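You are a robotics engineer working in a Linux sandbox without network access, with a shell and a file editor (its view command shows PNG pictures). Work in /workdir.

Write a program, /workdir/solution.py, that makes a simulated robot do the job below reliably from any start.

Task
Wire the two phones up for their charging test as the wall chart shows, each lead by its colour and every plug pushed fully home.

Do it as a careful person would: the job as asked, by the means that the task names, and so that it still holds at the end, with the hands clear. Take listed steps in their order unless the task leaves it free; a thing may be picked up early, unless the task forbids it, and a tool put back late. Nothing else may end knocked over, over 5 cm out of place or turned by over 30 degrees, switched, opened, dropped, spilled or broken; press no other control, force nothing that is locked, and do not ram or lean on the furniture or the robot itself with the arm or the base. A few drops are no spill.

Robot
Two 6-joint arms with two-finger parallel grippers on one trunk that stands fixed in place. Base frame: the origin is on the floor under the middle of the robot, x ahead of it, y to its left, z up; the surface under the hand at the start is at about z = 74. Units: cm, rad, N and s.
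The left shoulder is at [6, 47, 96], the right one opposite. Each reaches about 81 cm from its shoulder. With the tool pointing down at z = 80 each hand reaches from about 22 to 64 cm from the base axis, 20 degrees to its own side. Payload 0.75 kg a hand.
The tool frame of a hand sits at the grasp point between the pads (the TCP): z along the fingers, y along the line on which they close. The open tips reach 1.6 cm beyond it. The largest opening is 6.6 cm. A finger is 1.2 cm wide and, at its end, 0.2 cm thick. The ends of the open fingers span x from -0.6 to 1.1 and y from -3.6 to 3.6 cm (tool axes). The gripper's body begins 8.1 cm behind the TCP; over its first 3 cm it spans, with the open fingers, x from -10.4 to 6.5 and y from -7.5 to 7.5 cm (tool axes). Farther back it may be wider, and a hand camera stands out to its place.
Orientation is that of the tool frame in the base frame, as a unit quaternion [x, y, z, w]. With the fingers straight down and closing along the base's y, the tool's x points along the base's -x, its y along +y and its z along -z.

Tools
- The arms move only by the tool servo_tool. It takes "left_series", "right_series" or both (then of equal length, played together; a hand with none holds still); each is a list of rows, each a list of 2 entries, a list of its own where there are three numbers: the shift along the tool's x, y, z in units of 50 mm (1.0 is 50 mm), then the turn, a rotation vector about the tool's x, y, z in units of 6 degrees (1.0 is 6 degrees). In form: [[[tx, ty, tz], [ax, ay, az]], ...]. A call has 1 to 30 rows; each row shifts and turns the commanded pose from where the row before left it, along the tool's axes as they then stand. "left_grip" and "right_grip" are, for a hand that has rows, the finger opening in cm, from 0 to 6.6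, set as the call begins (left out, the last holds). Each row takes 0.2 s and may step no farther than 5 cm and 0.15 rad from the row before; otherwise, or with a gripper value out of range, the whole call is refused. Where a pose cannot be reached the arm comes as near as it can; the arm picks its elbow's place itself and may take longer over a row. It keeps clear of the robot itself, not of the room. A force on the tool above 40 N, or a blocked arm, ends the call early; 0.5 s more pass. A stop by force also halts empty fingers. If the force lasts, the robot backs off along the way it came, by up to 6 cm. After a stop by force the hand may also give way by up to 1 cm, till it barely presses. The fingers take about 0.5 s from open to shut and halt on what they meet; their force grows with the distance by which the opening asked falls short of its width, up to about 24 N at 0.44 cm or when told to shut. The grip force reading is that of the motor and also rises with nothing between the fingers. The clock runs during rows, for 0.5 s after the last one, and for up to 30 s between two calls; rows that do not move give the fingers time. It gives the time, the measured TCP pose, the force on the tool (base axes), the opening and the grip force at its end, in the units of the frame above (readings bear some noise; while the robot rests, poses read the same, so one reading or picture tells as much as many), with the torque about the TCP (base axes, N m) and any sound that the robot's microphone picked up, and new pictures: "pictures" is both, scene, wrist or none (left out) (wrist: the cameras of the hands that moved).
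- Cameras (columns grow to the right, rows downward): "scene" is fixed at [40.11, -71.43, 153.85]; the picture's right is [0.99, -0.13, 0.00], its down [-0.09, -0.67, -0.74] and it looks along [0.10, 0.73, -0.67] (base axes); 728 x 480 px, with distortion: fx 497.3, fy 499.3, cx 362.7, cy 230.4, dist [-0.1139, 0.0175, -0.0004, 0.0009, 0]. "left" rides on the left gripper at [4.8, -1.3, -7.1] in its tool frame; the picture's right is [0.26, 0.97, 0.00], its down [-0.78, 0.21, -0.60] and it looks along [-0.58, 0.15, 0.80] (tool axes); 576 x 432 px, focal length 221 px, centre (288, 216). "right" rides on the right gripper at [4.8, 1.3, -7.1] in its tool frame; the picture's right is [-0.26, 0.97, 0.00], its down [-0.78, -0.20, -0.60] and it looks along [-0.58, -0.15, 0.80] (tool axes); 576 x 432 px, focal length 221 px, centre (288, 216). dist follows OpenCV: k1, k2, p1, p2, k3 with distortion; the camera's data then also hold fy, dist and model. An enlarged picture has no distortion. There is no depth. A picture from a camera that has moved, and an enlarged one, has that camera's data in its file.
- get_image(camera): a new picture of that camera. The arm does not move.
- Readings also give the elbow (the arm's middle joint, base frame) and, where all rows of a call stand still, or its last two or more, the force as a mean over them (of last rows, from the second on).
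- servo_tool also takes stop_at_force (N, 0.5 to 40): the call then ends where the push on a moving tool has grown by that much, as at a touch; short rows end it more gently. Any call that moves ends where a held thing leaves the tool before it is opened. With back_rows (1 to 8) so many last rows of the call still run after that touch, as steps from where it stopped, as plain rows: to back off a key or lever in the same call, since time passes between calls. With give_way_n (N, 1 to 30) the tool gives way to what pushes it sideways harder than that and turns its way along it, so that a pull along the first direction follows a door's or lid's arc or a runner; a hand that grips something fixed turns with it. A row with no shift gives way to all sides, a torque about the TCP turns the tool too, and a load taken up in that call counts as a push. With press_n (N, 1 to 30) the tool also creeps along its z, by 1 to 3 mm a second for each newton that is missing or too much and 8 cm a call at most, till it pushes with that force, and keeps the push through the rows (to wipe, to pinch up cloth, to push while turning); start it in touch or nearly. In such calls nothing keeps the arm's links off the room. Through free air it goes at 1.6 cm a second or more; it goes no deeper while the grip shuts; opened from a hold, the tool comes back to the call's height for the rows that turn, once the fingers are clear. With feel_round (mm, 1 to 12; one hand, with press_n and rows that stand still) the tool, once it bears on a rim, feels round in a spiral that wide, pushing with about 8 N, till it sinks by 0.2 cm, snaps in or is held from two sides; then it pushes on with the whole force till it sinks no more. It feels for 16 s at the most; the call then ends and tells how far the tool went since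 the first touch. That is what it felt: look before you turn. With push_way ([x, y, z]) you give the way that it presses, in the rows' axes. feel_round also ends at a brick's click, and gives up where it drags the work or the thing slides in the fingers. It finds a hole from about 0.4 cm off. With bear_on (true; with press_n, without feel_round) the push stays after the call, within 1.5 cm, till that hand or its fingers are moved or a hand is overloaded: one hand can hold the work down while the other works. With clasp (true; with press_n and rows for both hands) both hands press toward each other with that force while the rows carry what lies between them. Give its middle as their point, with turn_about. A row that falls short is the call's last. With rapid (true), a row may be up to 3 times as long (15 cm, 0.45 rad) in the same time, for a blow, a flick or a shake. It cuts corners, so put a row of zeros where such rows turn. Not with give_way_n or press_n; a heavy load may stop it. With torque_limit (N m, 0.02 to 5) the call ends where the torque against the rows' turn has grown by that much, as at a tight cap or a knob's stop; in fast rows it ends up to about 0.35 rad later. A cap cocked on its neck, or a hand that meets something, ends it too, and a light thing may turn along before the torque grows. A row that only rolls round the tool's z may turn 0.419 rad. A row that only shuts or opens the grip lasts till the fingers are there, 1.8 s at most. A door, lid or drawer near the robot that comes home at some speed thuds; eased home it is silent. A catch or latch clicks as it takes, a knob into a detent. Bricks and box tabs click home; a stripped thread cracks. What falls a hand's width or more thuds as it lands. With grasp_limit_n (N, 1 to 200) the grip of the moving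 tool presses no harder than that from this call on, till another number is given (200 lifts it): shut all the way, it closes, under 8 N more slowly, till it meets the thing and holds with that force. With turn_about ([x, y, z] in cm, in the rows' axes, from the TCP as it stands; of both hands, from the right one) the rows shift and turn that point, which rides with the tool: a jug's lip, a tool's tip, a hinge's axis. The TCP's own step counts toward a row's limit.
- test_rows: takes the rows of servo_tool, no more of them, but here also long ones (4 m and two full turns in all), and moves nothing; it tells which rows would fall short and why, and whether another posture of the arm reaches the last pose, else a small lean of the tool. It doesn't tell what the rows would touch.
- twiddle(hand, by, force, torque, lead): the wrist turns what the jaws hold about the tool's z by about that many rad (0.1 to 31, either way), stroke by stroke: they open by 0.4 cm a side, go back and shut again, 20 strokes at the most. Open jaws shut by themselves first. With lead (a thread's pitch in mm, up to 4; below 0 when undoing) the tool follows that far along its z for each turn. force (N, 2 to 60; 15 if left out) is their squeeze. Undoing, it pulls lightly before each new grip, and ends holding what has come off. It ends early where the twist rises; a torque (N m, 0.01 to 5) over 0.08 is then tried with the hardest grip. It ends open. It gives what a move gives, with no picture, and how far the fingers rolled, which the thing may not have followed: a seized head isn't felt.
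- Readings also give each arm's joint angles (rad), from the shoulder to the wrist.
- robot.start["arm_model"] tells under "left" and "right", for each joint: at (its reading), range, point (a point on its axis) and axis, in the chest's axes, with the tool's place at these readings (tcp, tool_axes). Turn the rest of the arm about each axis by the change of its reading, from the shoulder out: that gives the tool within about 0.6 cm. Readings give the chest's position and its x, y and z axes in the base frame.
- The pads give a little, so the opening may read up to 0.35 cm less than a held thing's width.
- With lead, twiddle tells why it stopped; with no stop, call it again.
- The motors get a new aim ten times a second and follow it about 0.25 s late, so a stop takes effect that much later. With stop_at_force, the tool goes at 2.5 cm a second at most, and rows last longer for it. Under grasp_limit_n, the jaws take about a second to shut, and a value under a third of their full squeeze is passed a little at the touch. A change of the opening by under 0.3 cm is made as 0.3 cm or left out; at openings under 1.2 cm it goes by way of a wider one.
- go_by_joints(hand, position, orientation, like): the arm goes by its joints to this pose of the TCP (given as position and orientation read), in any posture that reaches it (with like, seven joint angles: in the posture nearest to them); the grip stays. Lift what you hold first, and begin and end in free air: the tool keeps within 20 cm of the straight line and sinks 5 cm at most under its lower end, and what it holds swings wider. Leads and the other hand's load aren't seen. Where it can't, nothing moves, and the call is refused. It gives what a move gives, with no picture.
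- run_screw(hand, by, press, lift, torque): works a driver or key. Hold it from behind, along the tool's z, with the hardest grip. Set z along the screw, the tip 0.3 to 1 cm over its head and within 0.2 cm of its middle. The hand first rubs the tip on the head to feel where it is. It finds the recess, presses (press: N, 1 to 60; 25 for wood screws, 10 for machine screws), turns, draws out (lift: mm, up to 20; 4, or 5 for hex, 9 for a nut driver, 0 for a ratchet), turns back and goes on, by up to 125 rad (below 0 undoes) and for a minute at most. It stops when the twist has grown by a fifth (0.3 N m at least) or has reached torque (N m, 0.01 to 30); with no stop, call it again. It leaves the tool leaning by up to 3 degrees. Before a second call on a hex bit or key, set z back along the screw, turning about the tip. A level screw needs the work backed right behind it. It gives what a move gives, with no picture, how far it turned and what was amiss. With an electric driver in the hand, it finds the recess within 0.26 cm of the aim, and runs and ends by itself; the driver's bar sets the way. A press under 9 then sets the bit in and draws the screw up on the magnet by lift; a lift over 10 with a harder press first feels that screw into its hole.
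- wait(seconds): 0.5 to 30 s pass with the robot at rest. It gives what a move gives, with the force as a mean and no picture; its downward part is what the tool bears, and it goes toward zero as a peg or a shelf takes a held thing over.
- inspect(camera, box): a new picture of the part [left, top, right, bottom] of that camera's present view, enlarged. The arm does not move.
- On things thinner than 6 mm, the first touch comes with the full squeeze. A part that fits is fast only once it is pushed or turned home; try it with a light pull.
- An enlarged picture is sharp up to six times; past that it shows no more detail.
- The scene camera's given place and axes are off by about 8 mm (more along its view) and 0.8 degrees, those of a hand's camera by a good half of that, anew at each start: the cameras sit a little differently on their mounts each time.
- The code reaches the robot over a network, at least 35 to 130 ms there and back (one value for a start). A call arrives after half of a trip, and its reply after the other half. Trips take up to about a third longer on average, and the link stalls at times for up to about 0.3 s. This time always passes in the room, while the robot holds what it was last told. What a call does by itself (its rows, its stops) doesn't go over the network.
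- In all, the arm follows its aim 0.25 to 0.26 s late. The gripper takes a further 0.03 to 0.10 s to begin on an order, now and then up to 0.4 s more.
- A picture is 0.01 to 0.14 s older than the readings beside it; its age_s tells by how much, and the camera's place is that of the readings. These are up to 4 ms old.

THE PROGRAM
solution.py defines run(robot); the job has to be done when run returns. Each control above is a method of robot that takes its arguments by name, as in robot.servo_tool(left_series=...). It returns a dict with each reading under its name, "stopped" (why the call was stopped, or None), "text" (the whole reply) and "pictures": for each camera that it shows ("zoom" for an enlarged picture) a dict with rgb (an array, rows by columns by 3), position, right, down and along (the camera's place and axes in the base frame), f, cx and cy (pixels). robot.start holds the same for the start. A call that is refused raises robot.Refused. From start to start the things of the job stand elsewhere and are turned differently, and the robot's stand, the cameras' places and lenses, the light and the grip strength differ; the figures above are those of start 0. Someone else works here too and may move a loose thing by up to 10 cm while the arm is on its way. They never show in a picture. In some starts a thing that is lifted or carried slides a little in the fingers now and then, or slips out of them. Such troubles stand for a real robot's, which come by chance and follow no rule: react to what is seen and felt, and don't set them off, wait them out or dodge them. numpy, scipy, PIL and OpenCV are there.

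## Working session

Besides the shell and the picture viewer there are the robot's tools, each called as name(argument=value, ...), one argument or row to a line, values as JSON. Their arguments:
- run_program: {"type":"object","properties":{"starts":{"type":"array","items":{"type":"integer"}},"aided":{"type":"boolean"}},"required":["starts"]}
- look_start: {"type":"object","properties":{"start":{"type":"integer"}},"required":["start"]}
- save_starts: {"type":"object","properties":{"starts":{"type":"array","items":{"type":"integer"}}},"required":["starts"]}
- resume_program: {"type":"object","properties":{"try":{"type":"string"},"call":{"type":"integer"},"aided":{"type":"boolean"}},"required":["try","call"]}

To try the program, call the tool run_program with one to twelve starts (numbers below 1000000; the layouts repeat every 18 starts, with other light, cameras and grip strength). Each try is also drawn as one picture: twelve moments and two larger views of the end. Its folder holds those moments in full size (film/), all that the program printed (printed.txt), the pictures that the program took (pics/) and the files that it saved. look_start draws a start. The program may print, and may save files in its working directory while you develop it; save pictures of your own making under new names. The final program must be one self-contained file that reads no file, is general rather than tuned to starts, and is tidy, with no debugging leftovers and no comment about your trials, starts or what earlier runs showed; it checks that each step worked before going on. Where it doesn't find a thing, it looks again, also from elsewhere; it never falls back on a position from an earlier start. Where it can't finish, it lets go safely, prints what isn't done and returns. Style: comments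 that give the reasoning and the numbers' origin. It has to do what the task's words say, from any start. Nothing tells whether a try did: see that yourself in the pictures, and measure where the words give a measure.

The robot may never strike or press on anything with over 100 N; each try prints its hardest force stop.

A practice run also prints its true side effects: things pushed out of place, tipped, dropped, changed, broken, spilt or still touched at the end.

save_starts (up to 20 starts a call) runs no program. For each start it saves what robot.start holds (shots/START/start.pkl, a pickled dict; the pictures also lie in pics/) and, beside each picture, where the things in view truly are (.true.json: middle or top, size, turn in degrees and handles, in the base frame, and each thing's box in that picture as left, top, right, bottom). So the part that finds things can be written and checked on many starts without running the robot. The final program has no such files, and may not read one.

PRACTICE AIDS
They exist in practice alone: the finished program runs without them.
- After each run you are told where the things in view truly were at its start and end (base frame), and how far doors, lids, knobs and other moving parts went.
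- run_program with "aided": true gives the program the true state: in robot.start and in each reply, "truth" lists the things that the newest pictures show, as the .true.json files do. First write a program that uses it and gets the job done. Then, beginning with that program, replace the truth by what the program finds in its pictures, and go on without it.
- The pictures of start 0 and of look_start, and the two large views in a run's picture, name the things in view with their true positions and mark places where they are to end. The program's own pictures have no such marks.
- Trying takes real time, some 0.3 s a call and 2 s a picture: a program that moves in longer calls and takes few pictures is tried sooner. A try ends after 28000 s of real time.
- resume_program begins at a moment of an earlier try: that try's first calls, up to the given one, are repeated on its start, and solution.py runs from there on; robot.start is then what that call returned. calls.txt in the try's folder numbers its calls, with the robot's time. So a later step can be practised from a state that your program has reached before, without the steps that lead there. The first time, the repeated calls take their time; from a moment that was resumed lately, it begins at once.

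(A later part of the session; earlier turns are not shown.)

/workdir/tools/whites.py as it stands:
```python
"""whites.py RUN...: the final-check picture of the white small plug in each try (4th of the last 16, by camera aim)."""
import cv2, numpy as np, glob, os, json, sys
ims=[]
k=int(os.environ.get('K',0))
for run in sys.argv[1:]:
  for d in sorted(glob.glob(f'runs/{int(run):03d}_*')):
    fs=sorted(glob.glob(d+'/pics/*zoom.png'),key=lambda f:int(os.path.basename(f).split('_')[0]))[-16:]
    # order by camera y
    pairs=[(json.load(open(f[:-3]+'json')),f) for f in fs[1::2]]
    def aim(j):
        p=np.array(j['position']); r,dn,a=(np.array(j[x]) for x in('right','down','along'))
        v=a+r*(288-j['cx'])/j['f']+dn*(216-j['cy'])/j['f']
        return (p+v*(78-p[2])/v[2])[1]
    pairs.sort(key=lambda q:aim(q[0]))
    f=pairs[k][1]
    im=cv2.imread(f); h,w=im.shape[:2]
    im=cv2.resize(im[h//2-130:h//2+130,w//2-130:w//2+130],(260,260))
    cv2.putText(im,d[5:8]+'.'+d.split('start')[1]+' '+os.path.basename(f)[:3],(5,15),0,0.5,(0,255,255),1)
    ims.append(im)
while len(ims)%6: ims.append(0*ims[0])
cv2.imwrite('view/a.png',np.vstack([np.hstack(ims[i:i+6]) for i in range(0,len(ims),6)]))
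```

View /workdir/runs/065_start16209/film.png

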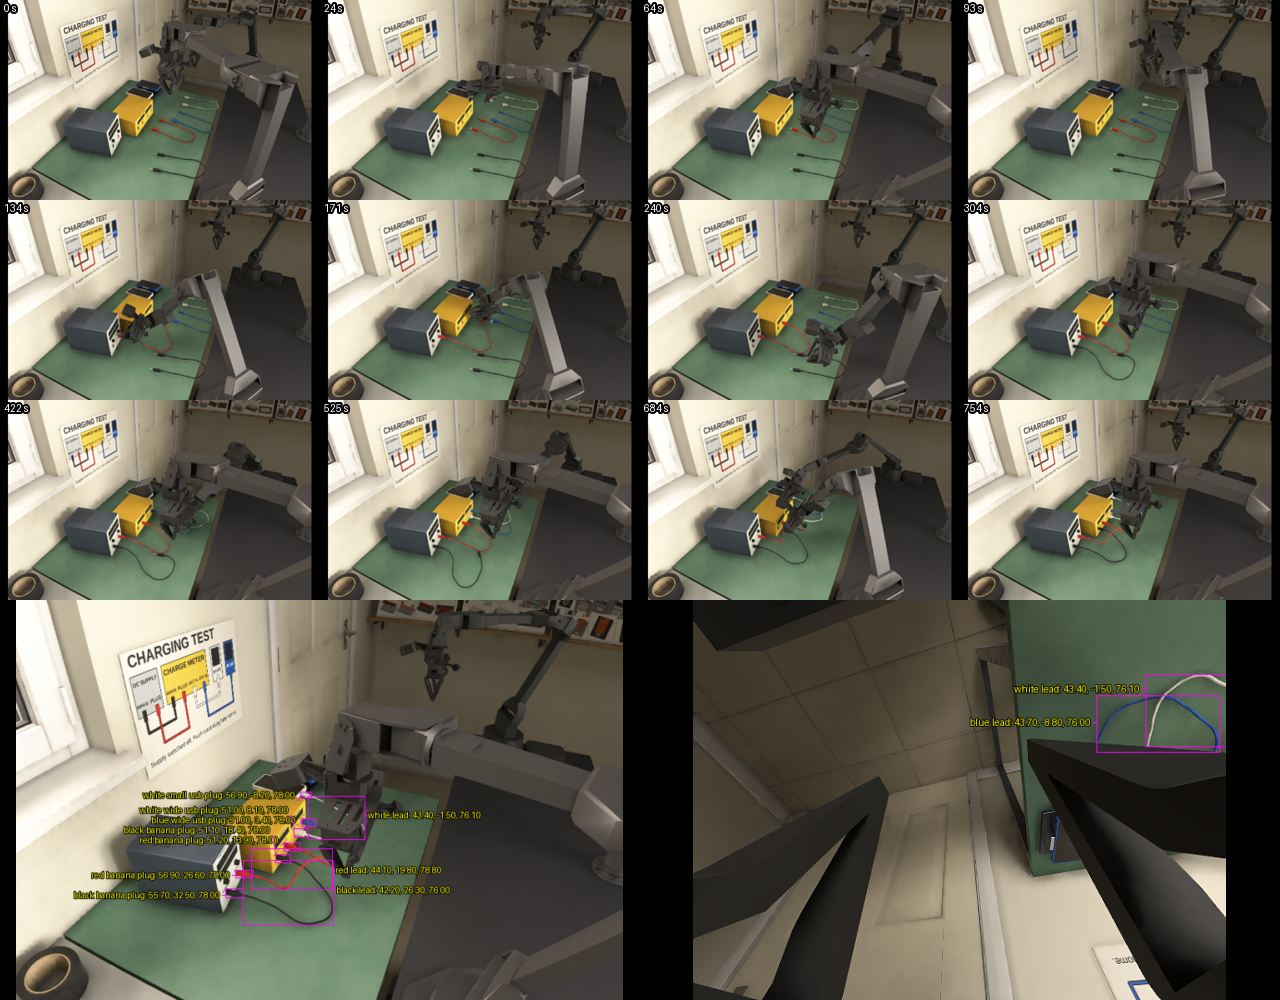

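View /workdir/view/w1.png

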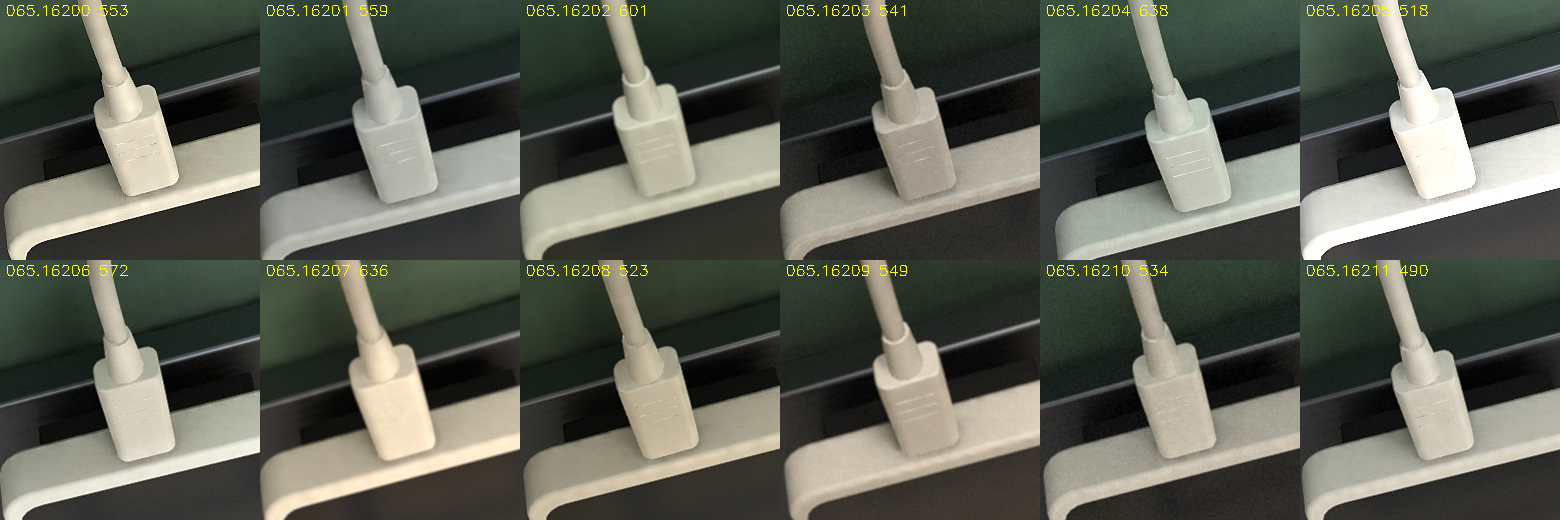

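View /workdir/view/w0.png

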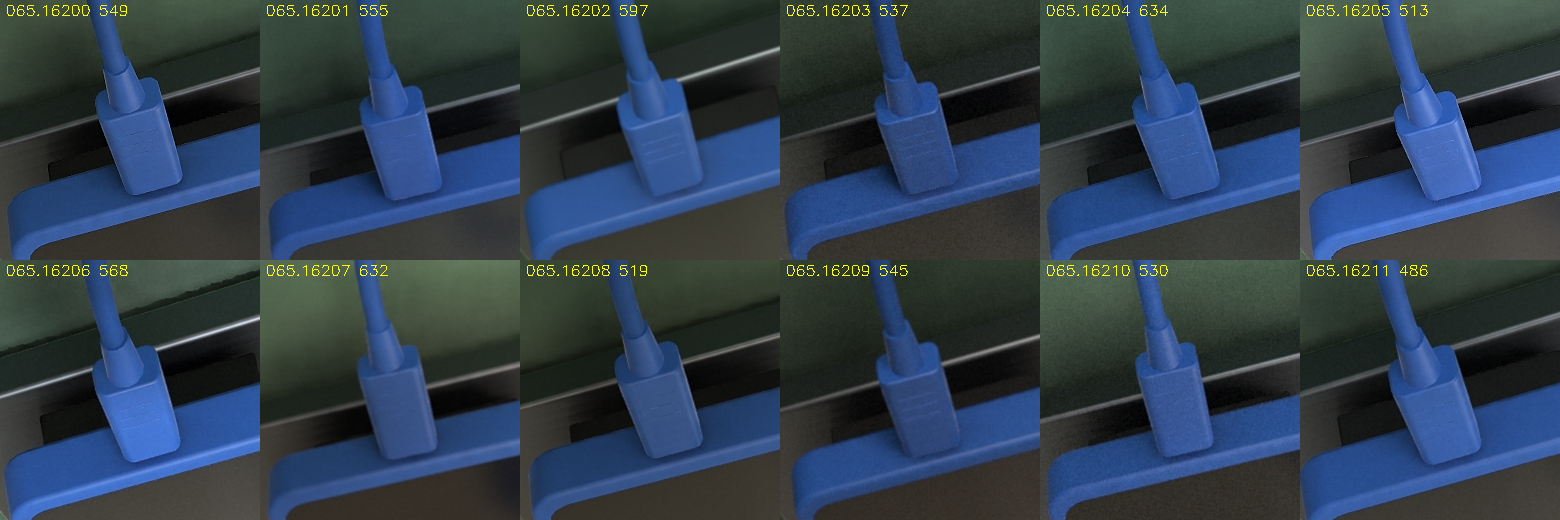

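```bash
cd /workdir && cat tools/seq.py; ls runs/065_start16207/pics | awk -F_ '$1>425 && $1<475' | grep png | tr '\n' ' '; ls runs/065_start16209/pics | tail -22 | grep png | tr '\n' ' '
```

```text
"""seq.py RUN.START first last [cols] [width]: the pictures of a try in that range."""
import cv2, numpy as np, glob, os, sys
run,s=sys.argv[1].split('.'); a,b=int(sys.argv[2]),int(sys.argv[3])
cols=int(sys.argv[4]) if len(sys.argv)>4 else 5; w=int(sys.argv[5]) if len(sys.argv)>5 else 320
num=lambda f:int(os.path.basename(f).split('_')[0])
fs=[f for f in sorted(glob.glob(f'runs/{int(run):03d}_start{s}/pics/*.png'),key=num) if a<=num(f)<=b]
ims=[cv2.resize(cv2.imread(f),(w,w*3//4),interpolation=cv2.INTER_AREA) for f in fs]
for im,f in zip(ims,fs): cv2.putText(im,os.path.basename(f)[:-4],(5,18),0,0.55,(0,255,255),2)
while len(ims)%cols: ims.append(0*ims[0])
cv2.imwrite('view/a.png',np.vstack([np.hstack(ims[i:i+cols]) for i in range(0,len(ims),cols)]))
print(len(fs))
426_zoom.png 438_right.png 439_zoom.png 440_zoom.png 441_zoom.png 443_zoom.png 445_zoom.png 447_zoom.png 449_zoom.png 457_right.png 460_left.png 463_right.png 464_zoom.png 465_zoom.png 466_zoom.png 468_zoom.png 470_zoom.png 472_zoom.png 474_zoom.png 528_zoom.png 531_zoom.png 532_zoom.png 535_zoom.png 536_zoom.png 539_zoom.png 540_zoom.png 544_zoom.png 545_zoom.png 548_zoom.png 549_zoom.png 
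```

```bash
cd /workdir && python3 tools/seq.py 65.16207 438 474 5 300; md5sum solution.py
```

```text
18
13676c3276cbd22ccecfe7b09dced500  solution.py
```

View /workdir/view/a.png

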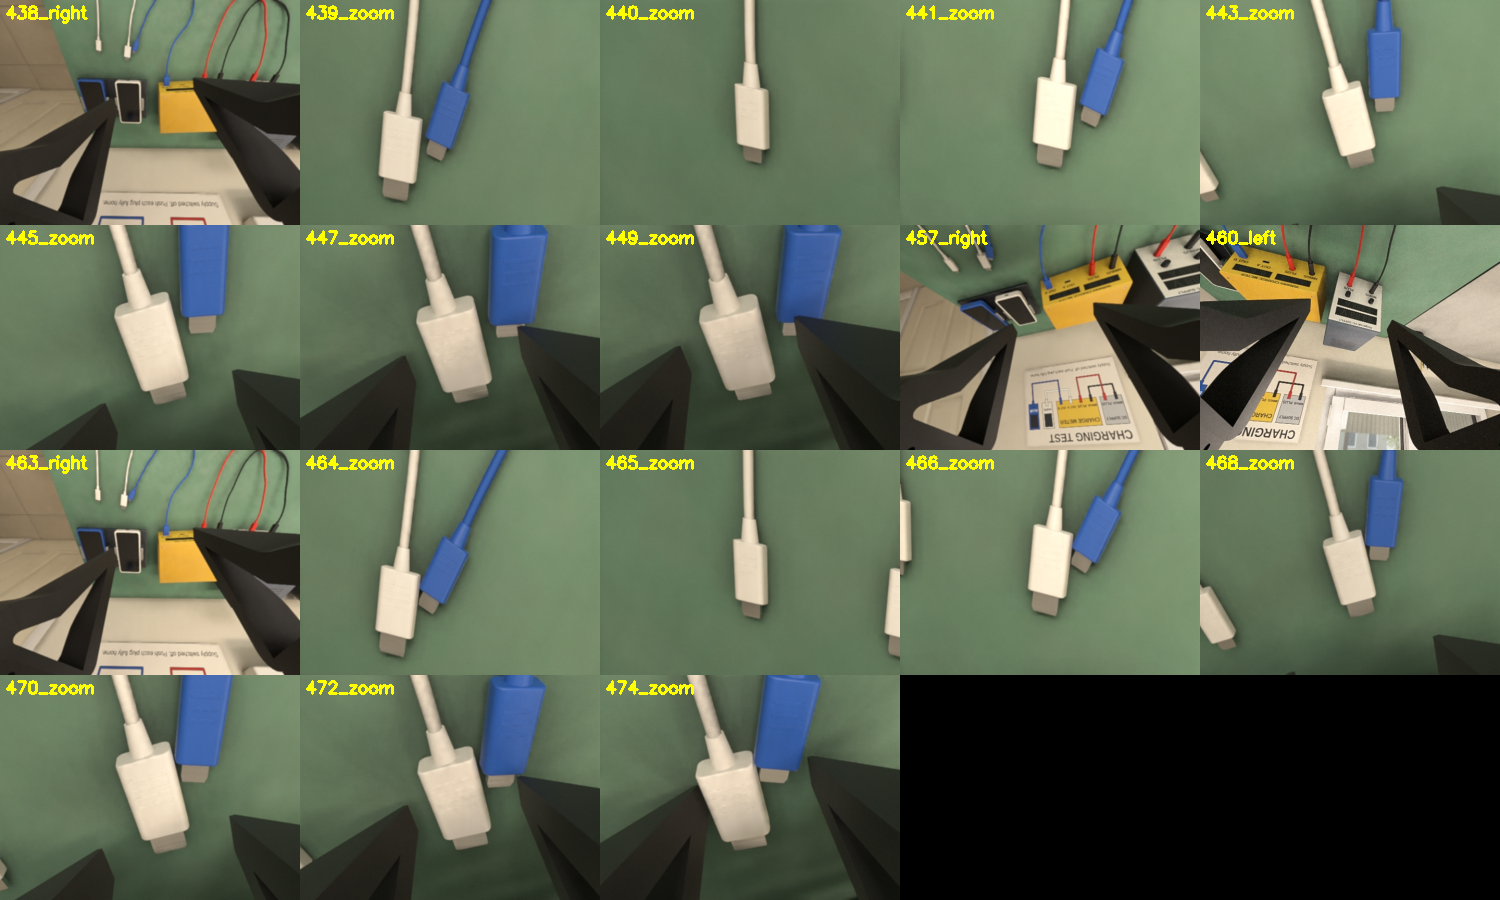

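run_program(
  starts=[16212,16213,16214,16215,16216,16217,18007,18001,18009,18010,18006,18004],
)

```text
start 16212: the program ran to its end; ended at 931 s after 600 calls; force stops 0; side effects: none; picture: runs/066_start16212/film.png
truly, at the start (base frame, cm): red lead middle [33.3, 0.8, 74.3]; red banana plug middle [45.8, 1.4, 74.5], turned -106.0 degrees; red banana plug middle [43.6, -6.3, 74.5], turned -106.0 degrees; black lead middle [30.2, 15.2, 74.3]; black banana plug middle [42.6, 13.4, 74.5], turned -117.0 degrees; black banana plug middle [38.9, 6.3, 74.5], turned -117.0 degrees; blue lead middle [34.3, -22.0, 74.2]; blue wide usb plug middle [43.5, -14.2, 74.5], turned -69.0 degrees; blue small usb plug middle [46.4, -21.6, 74.4], turned -69.0 degrees; white lead middle [32.0, -38.4, 74.2]; white wide usb plug middle [42.7, -32.9, 74.5], turned -82.0 degrees; white small usb plug middle [43.9, -40.8, 74.4], turned -82.0 degrees; charge meter middle [57.7, -8.6, 78.8], turned -88.0 degrees; bench supply middle [61.3, 13.0, 81.5], turned -79.0 degrees; phone holder middle [63.2, -33.1, 76.3], turned -85.0 degrees
truly, at the end (base frame, cm): red lead middle [40.4, -0.5, 79.0]; red banana plug middle [51.5, 8.0, 78.0], turned -79.0 degrees; red banana plug middle [49.6, -5.9, 78.0], turned -88.0 degrees; black lead middle [38.6, 5.8, 76.0]; black banana plug middle [50.3, 13.9, 78.0], turned -79.0 degrees; black banana plug middle [49.4, -1.4, 78.0], turned -88.0 degrees; blue lead middle [42.5, -29.1, 76.0]; blue wide usb plug middle [49.6, -16.4, 78.0], turned -87.0 degrees; blue small usb plug middle [54.8, -39.3, 78.0], turned -88.0 degrees; white lead middle [41.1, -21.1, 76.1]; white wide usb plug middle [49.5, -11.7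, 78.0], turned -87.0 degrees; white small usb plug middle [53.8, -28.4, 78.1], turned -85.0 degrees; phone holder middle [63.2, -33.1, 76.3], turned -85.0 degrees

start 16213: the program ran to its end; ended at 1015 s after 656 calls; force stops 0; side effects: none; picture: runs/066_start16213/film.png
truly, at the start (base frame, cm): red lead middle [31.0, -2.3, 74.3]; red banana plug middle [42.2, 3.4, 74.5], turned -82.0 degrees; red banana plug middle [43.2, -4.4, 74.5], turned -80.0 degrees; black lead middle [31.0, 24.7, 74.3]; black banana plug middle [42.8, 28.7, 74.5], turned -90.0 degrees; black banana plug middle [42.8, 20.7, 74.5], turned -90.0 degrees; blue lead middle [27.5, -11.9, 74.3]; blue wide usb plug middle [38.3, -3.9, 74.5], turned -62.0 degrees; blue small usb plug middle [38.0, -12.1, 74.4], turned -68.0 degrees; white lead middle [30.3, -25.1, 74.2]; white wide usb plug middle [42.4, -25.8, 74.5], turned -113.0 degrees; white small usb plug middle [39.3, -33.2, 74.4], turned -113.0 degrees; charge meter middle [58.0, 0.5, 78.8], turned -90.0 degrees; phone holder middle [56.7, -23.3, 76.3], turned -91.0 degrees
truly, at the end (base frame, cm): red lead middle [41.6, 11.3, 76.3]; red banana plug middle [55.6, 15.8, 78.0], turned -86.0 degrees; red banana plug middle [50.0, 3.5, 78.0], turned -90.0 degrees; black lead middle [41.4, 16.1, 76.0]; black banana plug middle [55.1, 21.8, 78.0], turned -86.0 degrees; black banana plug middle [50.0, 8.0, 78.0], turned -90.0 degrees; blue lead middle [38.5, -17.3, 76.0]; blue wide usb plug middle [49.7, -7.0, 78.0], turned -90.0 degrees; blue small usb plug middle [47.6, -28.6, 78.0], turned -92.0 degrees; white lead middle [38.1, -8.6, 76.0]; white wide usb plug middle [49.7, -2.3, 78.0],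 turned -90.0 degrees; white small usb plug middle [47.8, -17.6, 78.0], turned -91.0 degrees; phone holder middle [56.7, -23.3, 76.3], turned -91.0 degrees

start 16214: the program ran to its end; ended at 986 s after 626 calls; force stops 0; side effects: none; picture: runs/066_start16214/film.png
truly, at the start (base frame, cm): red lead middle [37.8, 15.5, 74.3]; red banana plug middle [49.5, 19.9, 74.5], turned -88.0 degrees; red banana plug middle [49.7, 11.9, 74.5], turned -88.0 degrees; black lead middle [28.6, 23.4, 74.2]; black banana plug middle [41.2, 24.3, 74.5], turned -104.0 degrees; black banana plug middle [39.0, 16.7, 74.6], turned -103.0 degrees; blue lead middle [32.1, 2.6, 74.2]; blue wide usb plug middle [43.5, 6.6, 74.5], turned -90.0 degrees; blue small usb plug middle [43.5, -1.4, 74.4], turned -90.0 degrees; white lead middle [34.5, -13.7, 74.2]; white wide usb plug middle [46.2, -10.8, 74.5], turned -95.0 degrees; white small usb plug middle [45.5, -18.7, 74.4], turned -95.0 degrees; bench supply middle [67.5, 30.4, 81.5], turned -91.0 degrees; charge meter middle [62.6, 11.8, 78.8], turned -86.0 degrees
truly, at the end (base frame, cm): red lead middle [44.3, 20.7, 77.6]; red banana plug middle [56.8, 27.6, 78.0], turned -91.0 degrees; red banana plug middle [54.4, 14.2, 78.0], turned -86.0 degrees; black lead middle [44.4, 27.1, 76.0]; black banana plug middle [57.0, 33.6, 78.0], turned -91.0 degrees; black banana plug middle [54.1, 18.6, 78.0], turned -86.0 degrees; blue lead middle [43.6, -7.3, 76.0]; blue wide usb plug middle [54.9, 3.7, 78.0], turned -85.0 degrees; blue small usb plug middle [52.2, -19.2, 78.0], turned -92.0 degrees; white lead middle [42.8, 1.2, 76.0]; white wide usb plug middle [54.5, 8.3, 78.0], turned -85.0 degrees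; white small usb plug middle [52.3, -8.3, 78.0], turned -90.0 degrees

start 16215: the program ran to its end; ended at 1064 s after 670 calls; force stops 0; side effects: none; picture: runs/066_start16215/film.png
truly, at the start (base frame, cm): red lead middle [33.8, -12.0, 74.3]; red banana plug middle [42.3, -2.9, 74.5], turned -62.0 degrees; red banana plug middle [46.1, -9.9, 74.5], turned -62.0 degrees; black lead middle [33.0, 3.5, 74.3]; black banana plug middle [41.7, 12.4, 74.5], turned -63.0 degrees; black banana plug middle [45.4, 5.3, 74.5], turned -63.0 degrees; blue lead middle [28.7, -24.7, 74.2]; blue wide usb plug middle [38.7, -18.0, 74.5], turned -76.0 degrees; blue small usb plug middle [40.7, -25.8, 74.4], turned -76.0 degrees; white lead middle [26.2, -43.9, 74.2]; white wide usb plug middle [33.4, -34.2, 74.5], turned -56.0 degrees; white small usb plug middle [37.9, -40.8, 74.4], turned -56.0 degrees; charge meter middle [58.0, -9.5, 78.8], turned -90.0 degrees; phone holder middle [57.4, -32.8, 76.3], turned -92.0 degrees; bench supply middle [68.0, 9.1, 81.5], turned -92.0 degrees
truly, at the end (base frame, cm): red lead middle [42.6, 1.9, 76.2]; red banana plug middle [57.3, 6.5, 78.0], turned -92.0 degrees; red banana plug middle [50.0, -6.5, 78.0], turned -90.0 degrees; black lead middle [43.0, 7.4, 75.9]; black banana plug middle [57.5, 12.5, 78.0], turned -92.0 degrees; black banana plug middle [50.0, -2.0, 78.0], turned -90.0 degrees; blue lead middle [38.7, -27.0, 76.0]; blue wide usb plug middle [49.7, -17.0, 78.0], turned -89.0 degrees; blue small usb plug middle [48.2, -37.9, 78.0], turned -94.0 degrees; white lead middle [38.3, -18.6, 76.0]; white wide usb plug middle [49.7, -12.3, 78.0], turned -90.0 degrees; white small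 usb plug middle [48.7, -27.0, 78.0], turned -92.0 degrees; phone holder middle [57.4, -32.8, 76.3], turned -92.0 degrees

start 16216: the program ran to its end; ended at 907 s after 580 calls; force stops 0; side effects: none; picture: runs/066_start16216/film.png
truly, at the start (base frame, cm): red lead middle [29.9, 0.9, 74.4]; red banana plug middle [36.8, 10.1, 74.5], turned -63.0 degrees; red banana plug middle [43.3, 3.5, 74.5], turned -63.0 degrees; black lead middle [30.2, 22.8, 74.3]; black banana plug middle [41.4, 28.3, 74.5], turned -82.0 degrees; black banana plug middle [42.5, 20.4, 74.5], turned -82.0 degrees; blue lead middle [26.6, -3.0, 74.3]; blue wide usb plug middle [38.7, -4.1, 74.6], turned -112.0 degrees; blue small usb plug middle [35.3, -11.2, 74.4], turned -114.0 degrees; white lead middle [34.5, -20.6, 74.2]; white wide usb plug middle [46.6, -20.7, 74.5], turned -110.0 degrees; white small usb plug middle [43.9, -28.2, 74.4], turned -110.0 degrees; charge meter middle [58.0, 0.7, 78.8], turned -100.0 degrees; bench supply middle [60.9, 20.6, 81.5], turned -89.0 degrees
truly, at the end (base frame, cm): red lead middle [39.0, 11.8, 76.1]; red banana plug middle [50.4, 17.4, 78.0], turned -89.0 degrees; red banana plug middle [50.7, 5.0, 78.0], turned -100.0 degrees; black lead middle [39.4, 16.5, 76.2]; black banana plug middle [50.3, 23.4, 78.0], turned -89.0 degrees; black banana plug middle [51.5, 9.5, 78.0], turned -100.0 degrees; blue lead middle [40.7, -16.7, 75.9]; blue wide usb plug middle [48.5, -5.3, 78.0], turned -99.0 degrees; blue small usb plug middle [52.3, -28.4, 78.0], turned -98.0 degrees; white lead middle [41.0, -9.2, 76.1]; white wide usb plug middle [49.4, -0.6, 78.0], turned -100.0 degrees; white small usb plug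 middle [53.7, -17.5, 78.0], turned -97.0 degrees; bench supply middle [60.9, 20.6, 81.5], turned -89.0 degrees

start 16217: the program ran to its end; ended at 781 s after 520 calls; force stops 0; side effects: none; picture: runs/066_start16217/film.png
truly, at the start (base frame, cm): red lead middle [34.5, 1.5, 74.3]; red banana plug middle [46.4, 5.3, 74.5], turned -91.0 degrees; red banana plug middle [46.3, -2.7, 74.5], turned -91.0 degrees; black lead middle [34.2, 27.6, 74.3]; black banana plug middle [46.7, 26.7, 74.5], turned -113.0 degrees; black banana plug middle [43.6, 19.3, 74.5], turned -113.0 degrees; blue lead middle [34.1, -8.3, 74.4]; blue wide usb plug middle [46.0, -6.1, 74.5], turned -101.0 degrees; blue small usb plug middle [44.4, -13.9, 74.4], turned -101.0 degrees; white lead middle [25.6, -13.5, 74.2]; white wide usb plug middle [37.6, -12.0, 74.5], turned -102.0 degrees; white small usb plug middle [36.0, -19.8, 74.4], turned -102.0 degrees; phone holder middle [56.0, -22.9, 76.3], turned -89.0 degrees; charge meter middle [58.0, 0.5, 78.8], turned -90.0 degrees; bench supply middle [61.8, 18.7, 81.5], turned -89.0 degrees
truly, at the end (base frame, cm): red lead middle [39.1, 9.9, 76.0]; red banana plug middle [51.2, 15.5, 78.0], turned -88.0 degrees; red banana plug middle [50.0, 3.5, 78.0], turned -90.0 degrees; black lead middle [39.1, 14.9, 76.1]; black banana plug middle [51.1, 21.5, 78.0], turned -88.0 degrees; black banana plug middle [50.0, 8.0, 78.0], turned -90.0 degrees; blue lead middle [39.1, -15.4, 75.9]; blue wide usb plug middle [49.7, -7.0, 78.0], turned -90.0 degrees; blue small usb plug middle [47.1, -28.5, 78.0], turned -90.0 degrees; white lead middle [38.1, -10.5, 75.8]; white wide usb plug middle [49.7, -2.3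, 78.0], turned -90.0 degrees; white small usb plug middle [46.9, -17.5, 78.0], turned -89.0 degrees; phone holder middle [56.0, -22.9, 76.3], turned -89.0 degrees

start 18007: the program ran to its end; ended at 768 s after 515 calls; force stops 0; side effects: none; picture: runs/066_start18007/film.png
truly, at the start (base frame, cm): red lead middle [32.0, -6.8, 74.3]; red banana plug middle [43.3, -1.9, 74.5], turned -90.0 degrees; red banana plug middle [44.3, -9.8, 74.5], turned -85.0 degrees; black lead middle [30.2, 11.9, 74.3]; black banana plug middle [42.4, 14.3, 74.5], turned -98.0 degrees; black banana plug middle [41.4, 6.4, 74.5], turned -98.0 degrees; blue lead middle [25.8, -8.0, 74.3]; blue wide usb plug middle [38.1, -7.2, 74.5], turned -106.0 degrees; blue small usb plug middle [35.6, -14.7, 74.4], turned -102.0 degrees; white lead middle [30.9, -25.2, 74.2]; white wide usb plug middle [42.9, -23.6, 74.5], turned -102.0 degrees; white small usb plug middle [41.2, -31.5, 74.4], turned -102.0 degrees; charge meter middle [58.1, -4.5, 78.8], turned -87.0 degrees; bench supply middle [60.5, 14.4, 81.5], turned -92.0 degrees; phone holder middle [57.5, -29.4, 76.3], turned -92.0 degrees
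truly, at the end (base frame, cm): red lead middle [38.4, 4.7, 76.2]; red banana plug middle [49.8, 11.9, 78.0], turned -92.0 degrees; red banana plug middle [49.8, -1.9, 78.0], turned -87.0 degrees; black lead middle [38.6, 10.5, 76.0]; black banana plug middle [50.0, 17.9, 78.0], turned -92.0 degrees; black banana plug middle [49.6, 2.6, 78.0], turned -87.0 degrees; blue lead middle [39.2, -23.1, 76.0]; blue wide usb plug middle [50.2, -12.5, 78.0], turned -87.0 degrees; blue small usb plug middle [48.4, -34.6, 78.0], turned -94.0 degrees; white lead middle [38.6, -14.9, 76.1]; white wide usb plug middle [49.9, -7.8, 78.0], turned -87.0 degrees; white small usb plug middle [48.8, -23.7, 78.0], turned -92.0 degrees; phone holder middle [57.5, -29.4, 76.3], turned -92.0 degrees

start 18001: the program ran to its end; ended at 952 s after 627 calls; force stops 0; side effects: none; picture: runs/066_start18001/film.png
truly, at the start (base frame, cm): red lead middle [31.0, 0.8, 74.3]; red banana plug middle [41.2, 8.0, 74.5], turned -73.0 degrees; red banana plug middle [43.5, 0.4, 74.5], turned -73.0 degrees; black lead middle [25.8, 20.2, 74.3]; black banana plug middle [35.0, 28.6, 74.5], turned -66.0 degrees; black banana plug middle [38.2, 21.3, 74.5], turned -66.0 degrees; blue lead middle [25.7, -2.6, 74.3]; blue wide usb plug middle [37.0, 1.7, 74.5], turned -88.0 degrees; blue small usb plug middle [37.2, -6.3, 74.4], turned -88.0 degrees; white lead middle [32.2, -18.4, 74.2]; white wide usb plug middle [42.9, -12.8, 74.5], turned -82.0 degrees; white small usb plug middle [44.1, -20.7, 74.4], turned -82.0 degrees; bench supply middle [62.0, 24.9, 81.5], turned -83.0 degrees; charge meter middle [59.7, 4.8, 78.8], turned -94.0 degrees
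truly, at the end (base frame, cm): red lead middle [40.3, 14.4, 76.1]; red banana plug middle [51.9, 20.7, 78.0], turned -83.0 degrees; red banana plug middle [51.9, 8.3, 78.0], turned -94.0 degrees; black lead middle [40.2, 19.1, 76.2]; black banana plug middle [51.2, 26.7, 78.0], turned -83.0 degrees; black banana plug middle [52.1, 12.8, 78.0], turned -94.0 degrees; blue lead middle [42.6, -14.3, 76.0]; blue wide usb plug middle [50.9, -2.2, 78.0], turned -92.0 degrees; blue small usb plug middle [53.9, -25.2, 78.0], turned -87.0 degrees; white lead middle [41.4, -5.8, 76.0]; white wide usb plug middle [51.2, 2.5, 78.0], turned -93.0 degrees; white small usb plug middle [52.9, -14.3, 78.0], turned -85.0 degrees; bench supply middle [62.0, 24.9, 81.5], turned -83.0 degrees

start 18009: the program ran to its end; ended at 838 s after 553 calls; force stops 0; side effects: none; picture: runs/066_start18009/film.png
truly, at the start (base frame, cm): red lead middle [34.3, 10.0, 74.3]; red banana plug middle [46.5, 12.7, 74.5], turned -96.0 degrees; red banana plug middle [45.7, 4.7, 74.5], turned -96.0 degrees; black lead middle [25.3, 27.8, 74.3]; black banana plug middle [36.1, 34.1, 74.5], turned -78.0 degrees; black banana plug middle [37.7, 26.3, 74.5], turned -78.0 degrees; blue lead middle [27.2, -0.2, 74.2]; blue wide usb plug middle [39.1, 2.3, 74.5], turned -98.0 degrees; blue small usb plug middle [38.0, -5.6, 74.4], turned -98.0 degrees; white lead middle [28.0, -18.9, 74.2]; white wide usb plug middle [38.7, -13.4, 74.5], turned -82.0 degrees; white small usb plug middle [39.9, -21.4, 74.4], turned -82.0 degrees; bench supply middle [66.7, 31.6, 81.5], turned -79.0 degrees; charge meter middle [59.3, 11.1, 78.8], turned -89.0 degrees
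truly, at the end (base frame, cm): red lead middle [42.7, 20.8, 76.3]; red banana plug middle [56.8, 26.6, 78.0], turned -79.0 degrees; red banana plug middle [51.2, 13.9, 78.0], turned -89.0 degrees; black lead middle [42.3, 26.4, 76.0]; black banana plug middle [55.7, 32.5, 78.0], turned -79.0 degrees; black banana plug middle [51.1, 18.4, 78.0], turned -89.0 degrees; blue lead middle [43.7, -8.8, 76.0]; blue wide usb plug middle [51.1, 3.4, 78.0], turned -88.0 degrees; white lead middle [43.4, -1.5, 76.2]; white wide usb plug middle [51.0, 8.1, 78.0], turned -89.0 degrees; white small usb plug middle [56.9, -8.2, 78.0], turned -94.0 degrees

start 18010: the program ran to its end; ended at 875 s after 574 calls; force stops 0; side effects: none; picture: runs/066_start18010/film.png
truly, at the start (base frame, cm): red lead middle [33.1, -4.9, 74.4]; red banana plug middle [45.0, -1.0, 74.5], turned -88.0 degrees; red banana plug middle [44.9, -9.0, 74.5], turned -91.0 degrees; black lead middle [31.9, 3.2, 74.4]; black banana plug middle [39.6, 13.0, 74.5], turned -55.0 degrees; black banana plug middle [43.9, 6.2, 74.5], turned -59.0 degrees; blue lead middle [39.6, -24.8, 74.2]; blue wide usb plug middle [49.7, -18.1, 74.5], turned -76.0 degrees; blue small usb plug middle [51.6, -25.8, 74.4], turned -76.0 degrees; white lead middle [37.2, -40.3, 74.2]; white wide usb plug middle [46.1, -32.2, 74.5], turned -67.0 degrees; white small usb plug middle [49.2, -39.6, 74.4], turned -67.0 degrees; phone holder middle [65.0, -34.0, 76.3], turned -99.0 degrees; charge meter middle [60.6, -10.0, 78.8], turned -90.0 degrees; bench supply middle [65.6, 9.9, 81.5], turned -81.0 degrees
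truly, at the end (base frame, cm): red lead middle [42.7, -0.1, 76.3]; red banana plug middle [55.6, 5.4, 78.0], turned -82.0 degrees; red banana plug middle [52.6, -7.0, 78.0], turned -90.0 degrees; black lead middle [42.4, 3.4, 76.0]; black banana plug middle [54.7, 11.3, 78.0], turned -81.0 degrees; black banana plug middle [52.6, -2.5, 78.0], turned -90.0 degrees; blue lead middle [43.5, -27.9, 76.0]; blue small usb plug middle [55.3, -38.0, 78.0], turned -101.0 degrees; white lead middle [43.9, -20.9, 76.2]; white wide usb plug middle [52.3, -12.8, 78.0], turned -90.0 degrees; white small usb plug middle [57.0, -27.3, 78.0], turned -99.0 degrees

start 18006: the program ran to its end; ended at 845 s after 541 calls; force stops 0; side effects: none; picture: runs/066_start18006/film.png
truly, at the start (base frame, cm): red lead middle [31.5, -3.6, 74.3]; red banana plug middle [41.5, 5.6, 74.5], turned -62.0 degrees; red banana plug middle [42.5, -2.0, 74.6], turned -56.0 degrees; black lead middle [36.0, 22.8, 74.3]; black banana plug middle [46.5, 29.5, 74.5], turned -76.0 degrees; black banana plug middle [48.4, 21.7, 74.5], turned -76.0 degrees; blue lead middle [31.6, -8.0, 74.3]; blue wide usb plug middle [44.6, -8.5, 74.5], turned -105.0 degrees; blue small usb plug middle [40.2, -14.7, 74.4], turned -105.0 degrees; white lead middle [28.6, -32.8, 74.2]; white wide usb plug middle [37.7, -24.8, 74.5], turned -68.0 degrees; white small usb plug middle [40.7, -32.3, 74.4], turned -68.0 degrees; charge meter middle [58.0, 0.5, 78.8], turned -90.0 degrees; phone holder middle [57.7, -25.0, 76.3], turned -90.0 degrees; bench supply middle [67.1, 19.1, 81.5], turned -93.0 degrees
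truly, at the end (base frame, cm): red lead middle [42.2, 12.2, 76.0]; red banana plug middle [56.4, 16.7, 78.0], turned -93.0 degrees; red banana plug middle [50.0, 3.5, 78.0], turned -90.0 degrees; black lead middle [42.4, 17.4, 76.0]; black banana plug middle [56.7, 22.7, 78.0], turned -93.0 degrees; black banana plug middle [49.9, 8.0, 78.0], turned -90.0 degrees; blue lead middle [39.3, -18.5, 76.0]; blue wide usb plug middle [49.7, -7.0, 78.0], turned -89.0 degrees; blue small usb plug middle [48.7, -30.5, 78.0], turned -91.0 degrees; white lead middle [38.6, -10.1, 76.0]; white wide usb plug middle [49.7, -2.3, 78.0], turned -90.0 degrees; white small usb plug middle [48.8, -19.5, 78.0], turned -90.0 degrees; phone holder middle [57.7, -25.0, 76.3], turned -90.0 degrees

start 18004: the program ran to its end; ended at 759 s after 514 calls; force stops 0; side effects: none; picture: runs/066_start18004/film.png
truly, at the start (base frame, cm): red lead middle [32.7, 2.5, 74.3]; red banana plug middle [44.2, 7.4, 74.5], turned -86.0 degrees; red banana plug middle [44.8, -0.6, 74.5], turned -86.0 degrees; black lead middle [27.1, 24.6, 74.3]; black banana plug middle [39.6, 24.0, 74.5], turned -112.0 degrees; black banana plug middle [36.6, 16.5, 74.5], turned -112.0 degrees; blue lead middle [30.3, -2.7, 74.3]; blue wide usb plug middle [40.9, 3.3, 74.5], turned -80.0 degrees; blue small usb plug middle [42.3, -4.6, 74.4], turned -80.0 degrees; white lead middle [28.9, -18.2, 74.2]; white wide usb plug middle [40.3, -14.3, 74.5], turned -91.0 degrees; white small usb plug middle [40.3, -22.3, 74.4], turned -91.0 degrees; bench supply middle [60.8, 31.3, 81.5], turned -83.0 degrees; phone holder middle [64.6, -13.2, 76.3], turned -85.0 degrees; charge meter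 middle [59.8, 11.3, 78.8], turned -86.0 degrees
truly, at the end (base frame, cm): red lead middle [39.6, 19.6, 76.1]; red banana plug middle [50.6, 27.1, 78.0], turned -83.0 degrees; red banana plug middle [51.6, 13.8, 78.0], turned -86.0 degrees; black lead middle [39.3, 24.7, 76.0]; black banana plug middle [49.9, 33.1, 78.0], turned -83.0 degrees; black banana plug middle [51.3, 18.3, 78.0], turned -86.0 degrees; blue lead middle [44.2, -9.3, 76.0]; blue wide usb plug middle [51.9, 3.2, 78.0], turned -85.0 degrees; blue small usb plug middle [56.2, -19.3, 78.0], turned -86.0 degrees; white lead middle [42.9, -1.7, 76.1]; white wide usb plug middle [51.6, 8.0, 78.0], turned -85.0 degrees; white small usb plug middle [55.3, -8.3, 78.0], turned -86.0 degrees; bench supply middle [60.8, 31.3, 81.5], turned -83.0 degrees
```

```bash
cd /workdir; for d in runs/066_*; do echo $d $(cat $d/printed.txt | head -3); done; python3 tools/setb.py 066; cat tools/setb.py; for k in 0 1 2; do K=$k python3 tools/whites.py 066 && cp view/a.png view/w$k.png; done; python3 -c "
import cv2,numpy as np
cv2.imwrite('view/a.png',np.vstack([cv2.imread(f'view/w{k}.png') for k in range(3)]))"
```

```text
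runs/066_start16212
runs/066_start16213
runs/066_start16214
runs/066_start16215
runs/066_start16216
runs/066_start16217
runs/066_start18001
runs/066_start18004
runs/066_start18006
runs/066_start18007
runs/066_start18009
runs/066_start18010
6212 []
6213 ['487r', '490l', '549r', '552l']
6214 []
6215 ['449l', '452r']
6216 []
6217 []
8001 []
8004 []
8006 []
8007 []
8009 []
8010 ['172r', '176l']
"""Setbacks of a final-build try: each is followed by a fresh survey picture (camera at z 101, x 29)."""
import glob,json,sys,os,numpy as np
for d in sorted(glob.glob(f'runs/{int(sys.argv[1]):03d}_*')):
    fs=sorted(glob.glob(d+'/pics/*.json'),key=lambda f:int(os.path.basename(f).split('_')[0]))
    out=[];started=False
    for f in fs:
        n,c=os.path.basename(f)[:-5].split('_')[:2]
        if c not in('left','right'): continue
        j=json.load(open(f)); 
        if 'position' not in j: continue
        p=j['position']
        if p[2]>107 and int(n)>10: started=True
        if started and 96<p[2]<106 and p[0]<34: out.append(f'{n}{c[0]}')
    print(d[-4:],out)
```

View /workdir/view/a.png

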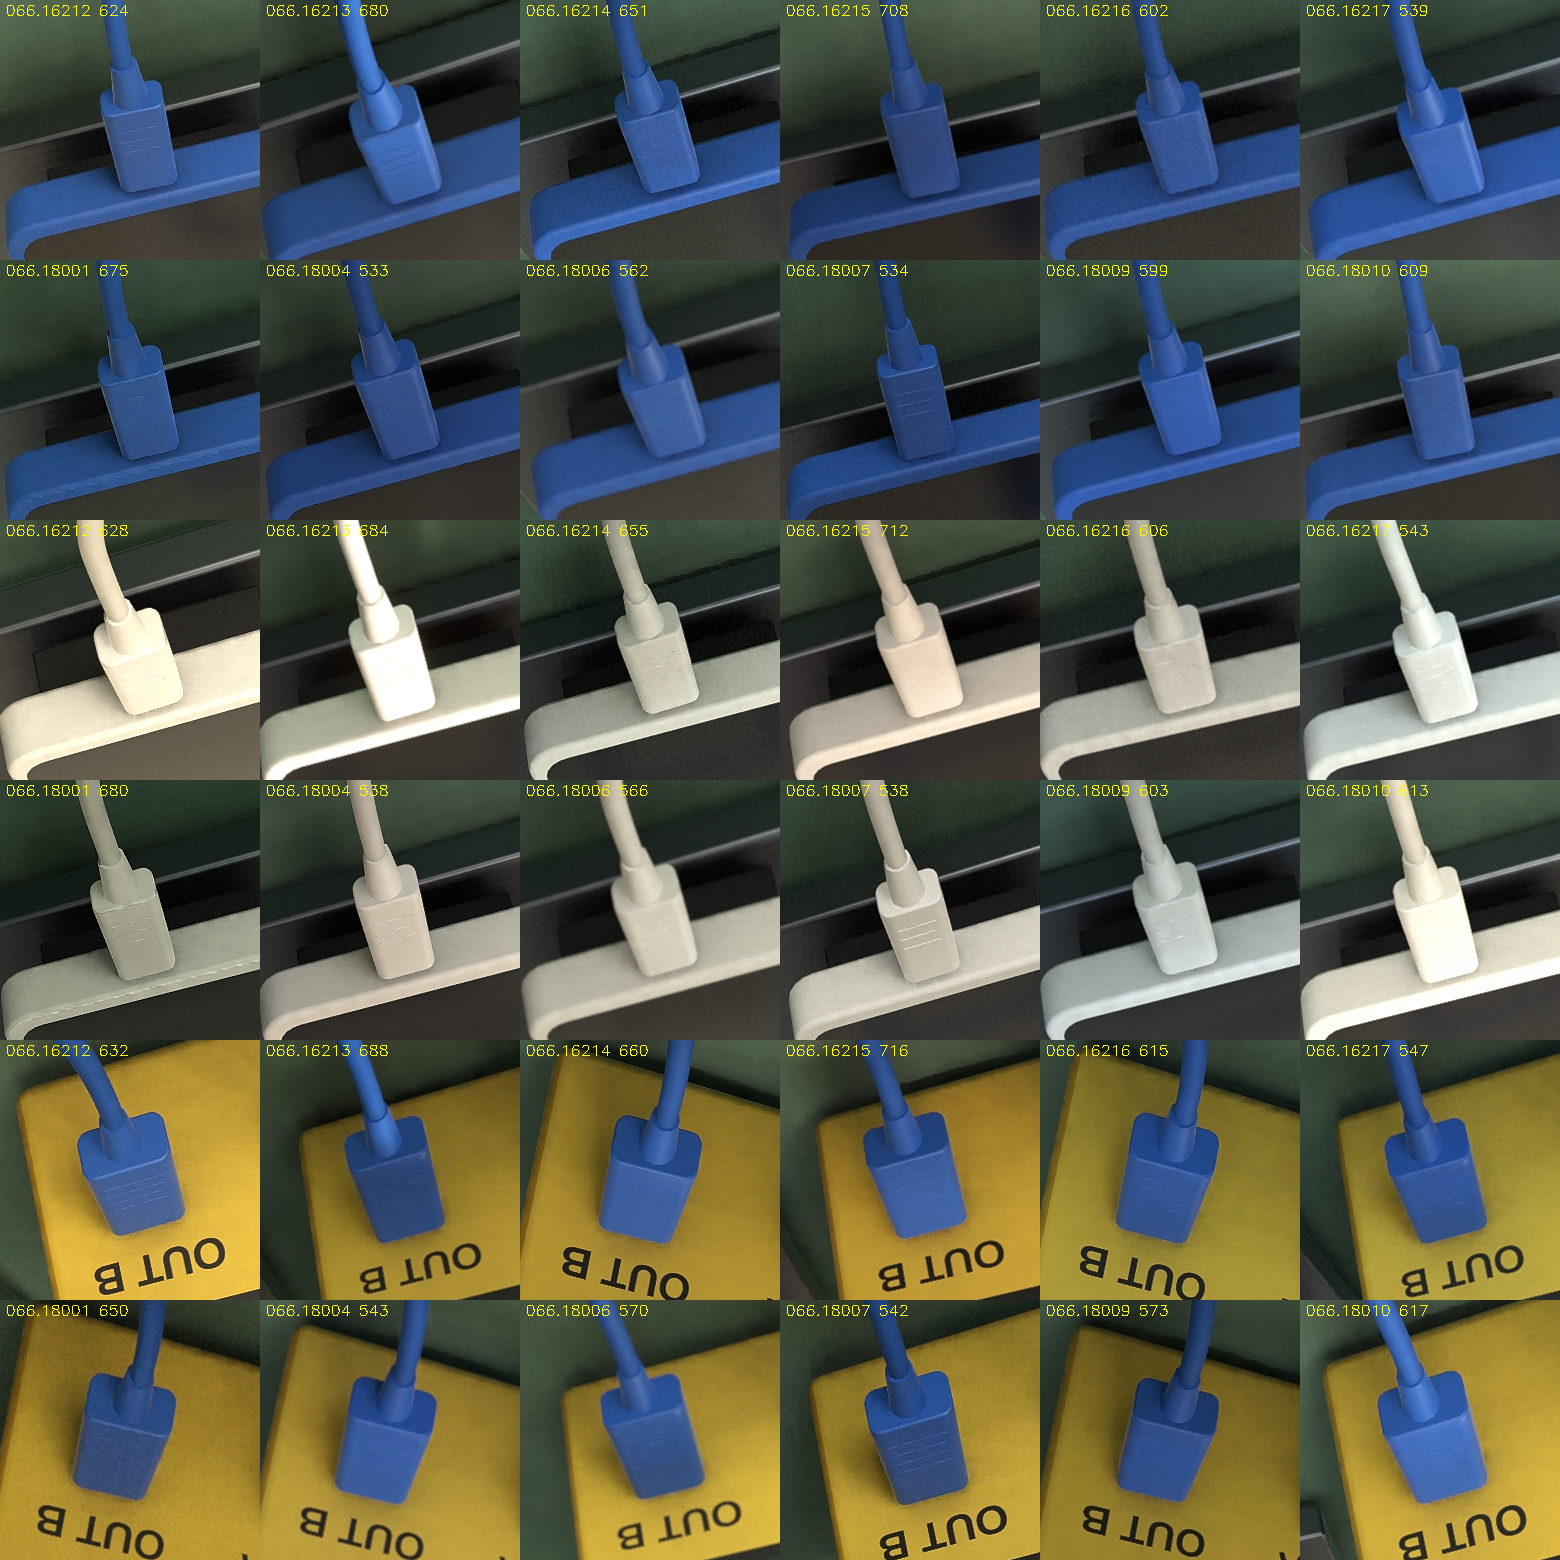

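```bash
cd /workdir && python3 - <<'PY'
import cv2,numpy as np,glob,os
num=lambda f:int(os.path.basename(f).split('_')[0])
rows=[]
for s,c in ((16213,487),(16213,549),(16215,449),(18010,172)):
    fs=sorted(glob.glob(f'runs/066_start{s}/pics/*.png'),key=num)
    pre=[f for f in fs if num(f)<c][-5:]; post=[f for f in fs if num(f)>c+3][:1]
    ims=[]
    for f in pre+post:
        im=cv2.resize(cv2.imread(f),(280,210),interpolation=cv2.INTER_AREA); cv2.putText(im,f'{s} '+os.path.basename(f)[:-4],(5,16),0,0.5,(0,255,255),1); ims.append(im)
    rows.append(np.hstack(ims))
cv2.imwrite('view/r.png',np.vstack(rows))
PY
for k in 3 4 5 6 7; do K=$k python3 tools/whites.py 065 066 && cp view/a.png view/w$k.png; done; python3 -c "
import cv2,numpy as np
rows=[]
for k in (3,4,5,6,7):
    im=cv2.imread(f'view/w{k}.png'); t=[cv2.resize(im[r*260:r*260+260,c*260:c*260+260],(150,150),interpolation=cv2.INTER_AREA) for r in range(4) for c in range(6)]
    rows+=[np.hstack(t[:12]),np.hstack(t[12:])]
cv2.imwrite('view/b.png',np.vstack(rows))"; md5sum solution.py old/final_065.py
```

```text
13676c3276cbd22ccecfe7b09dced500  solution.py
13676c3276cbd22ccecfe7b09dced500  old/final_065.py
```

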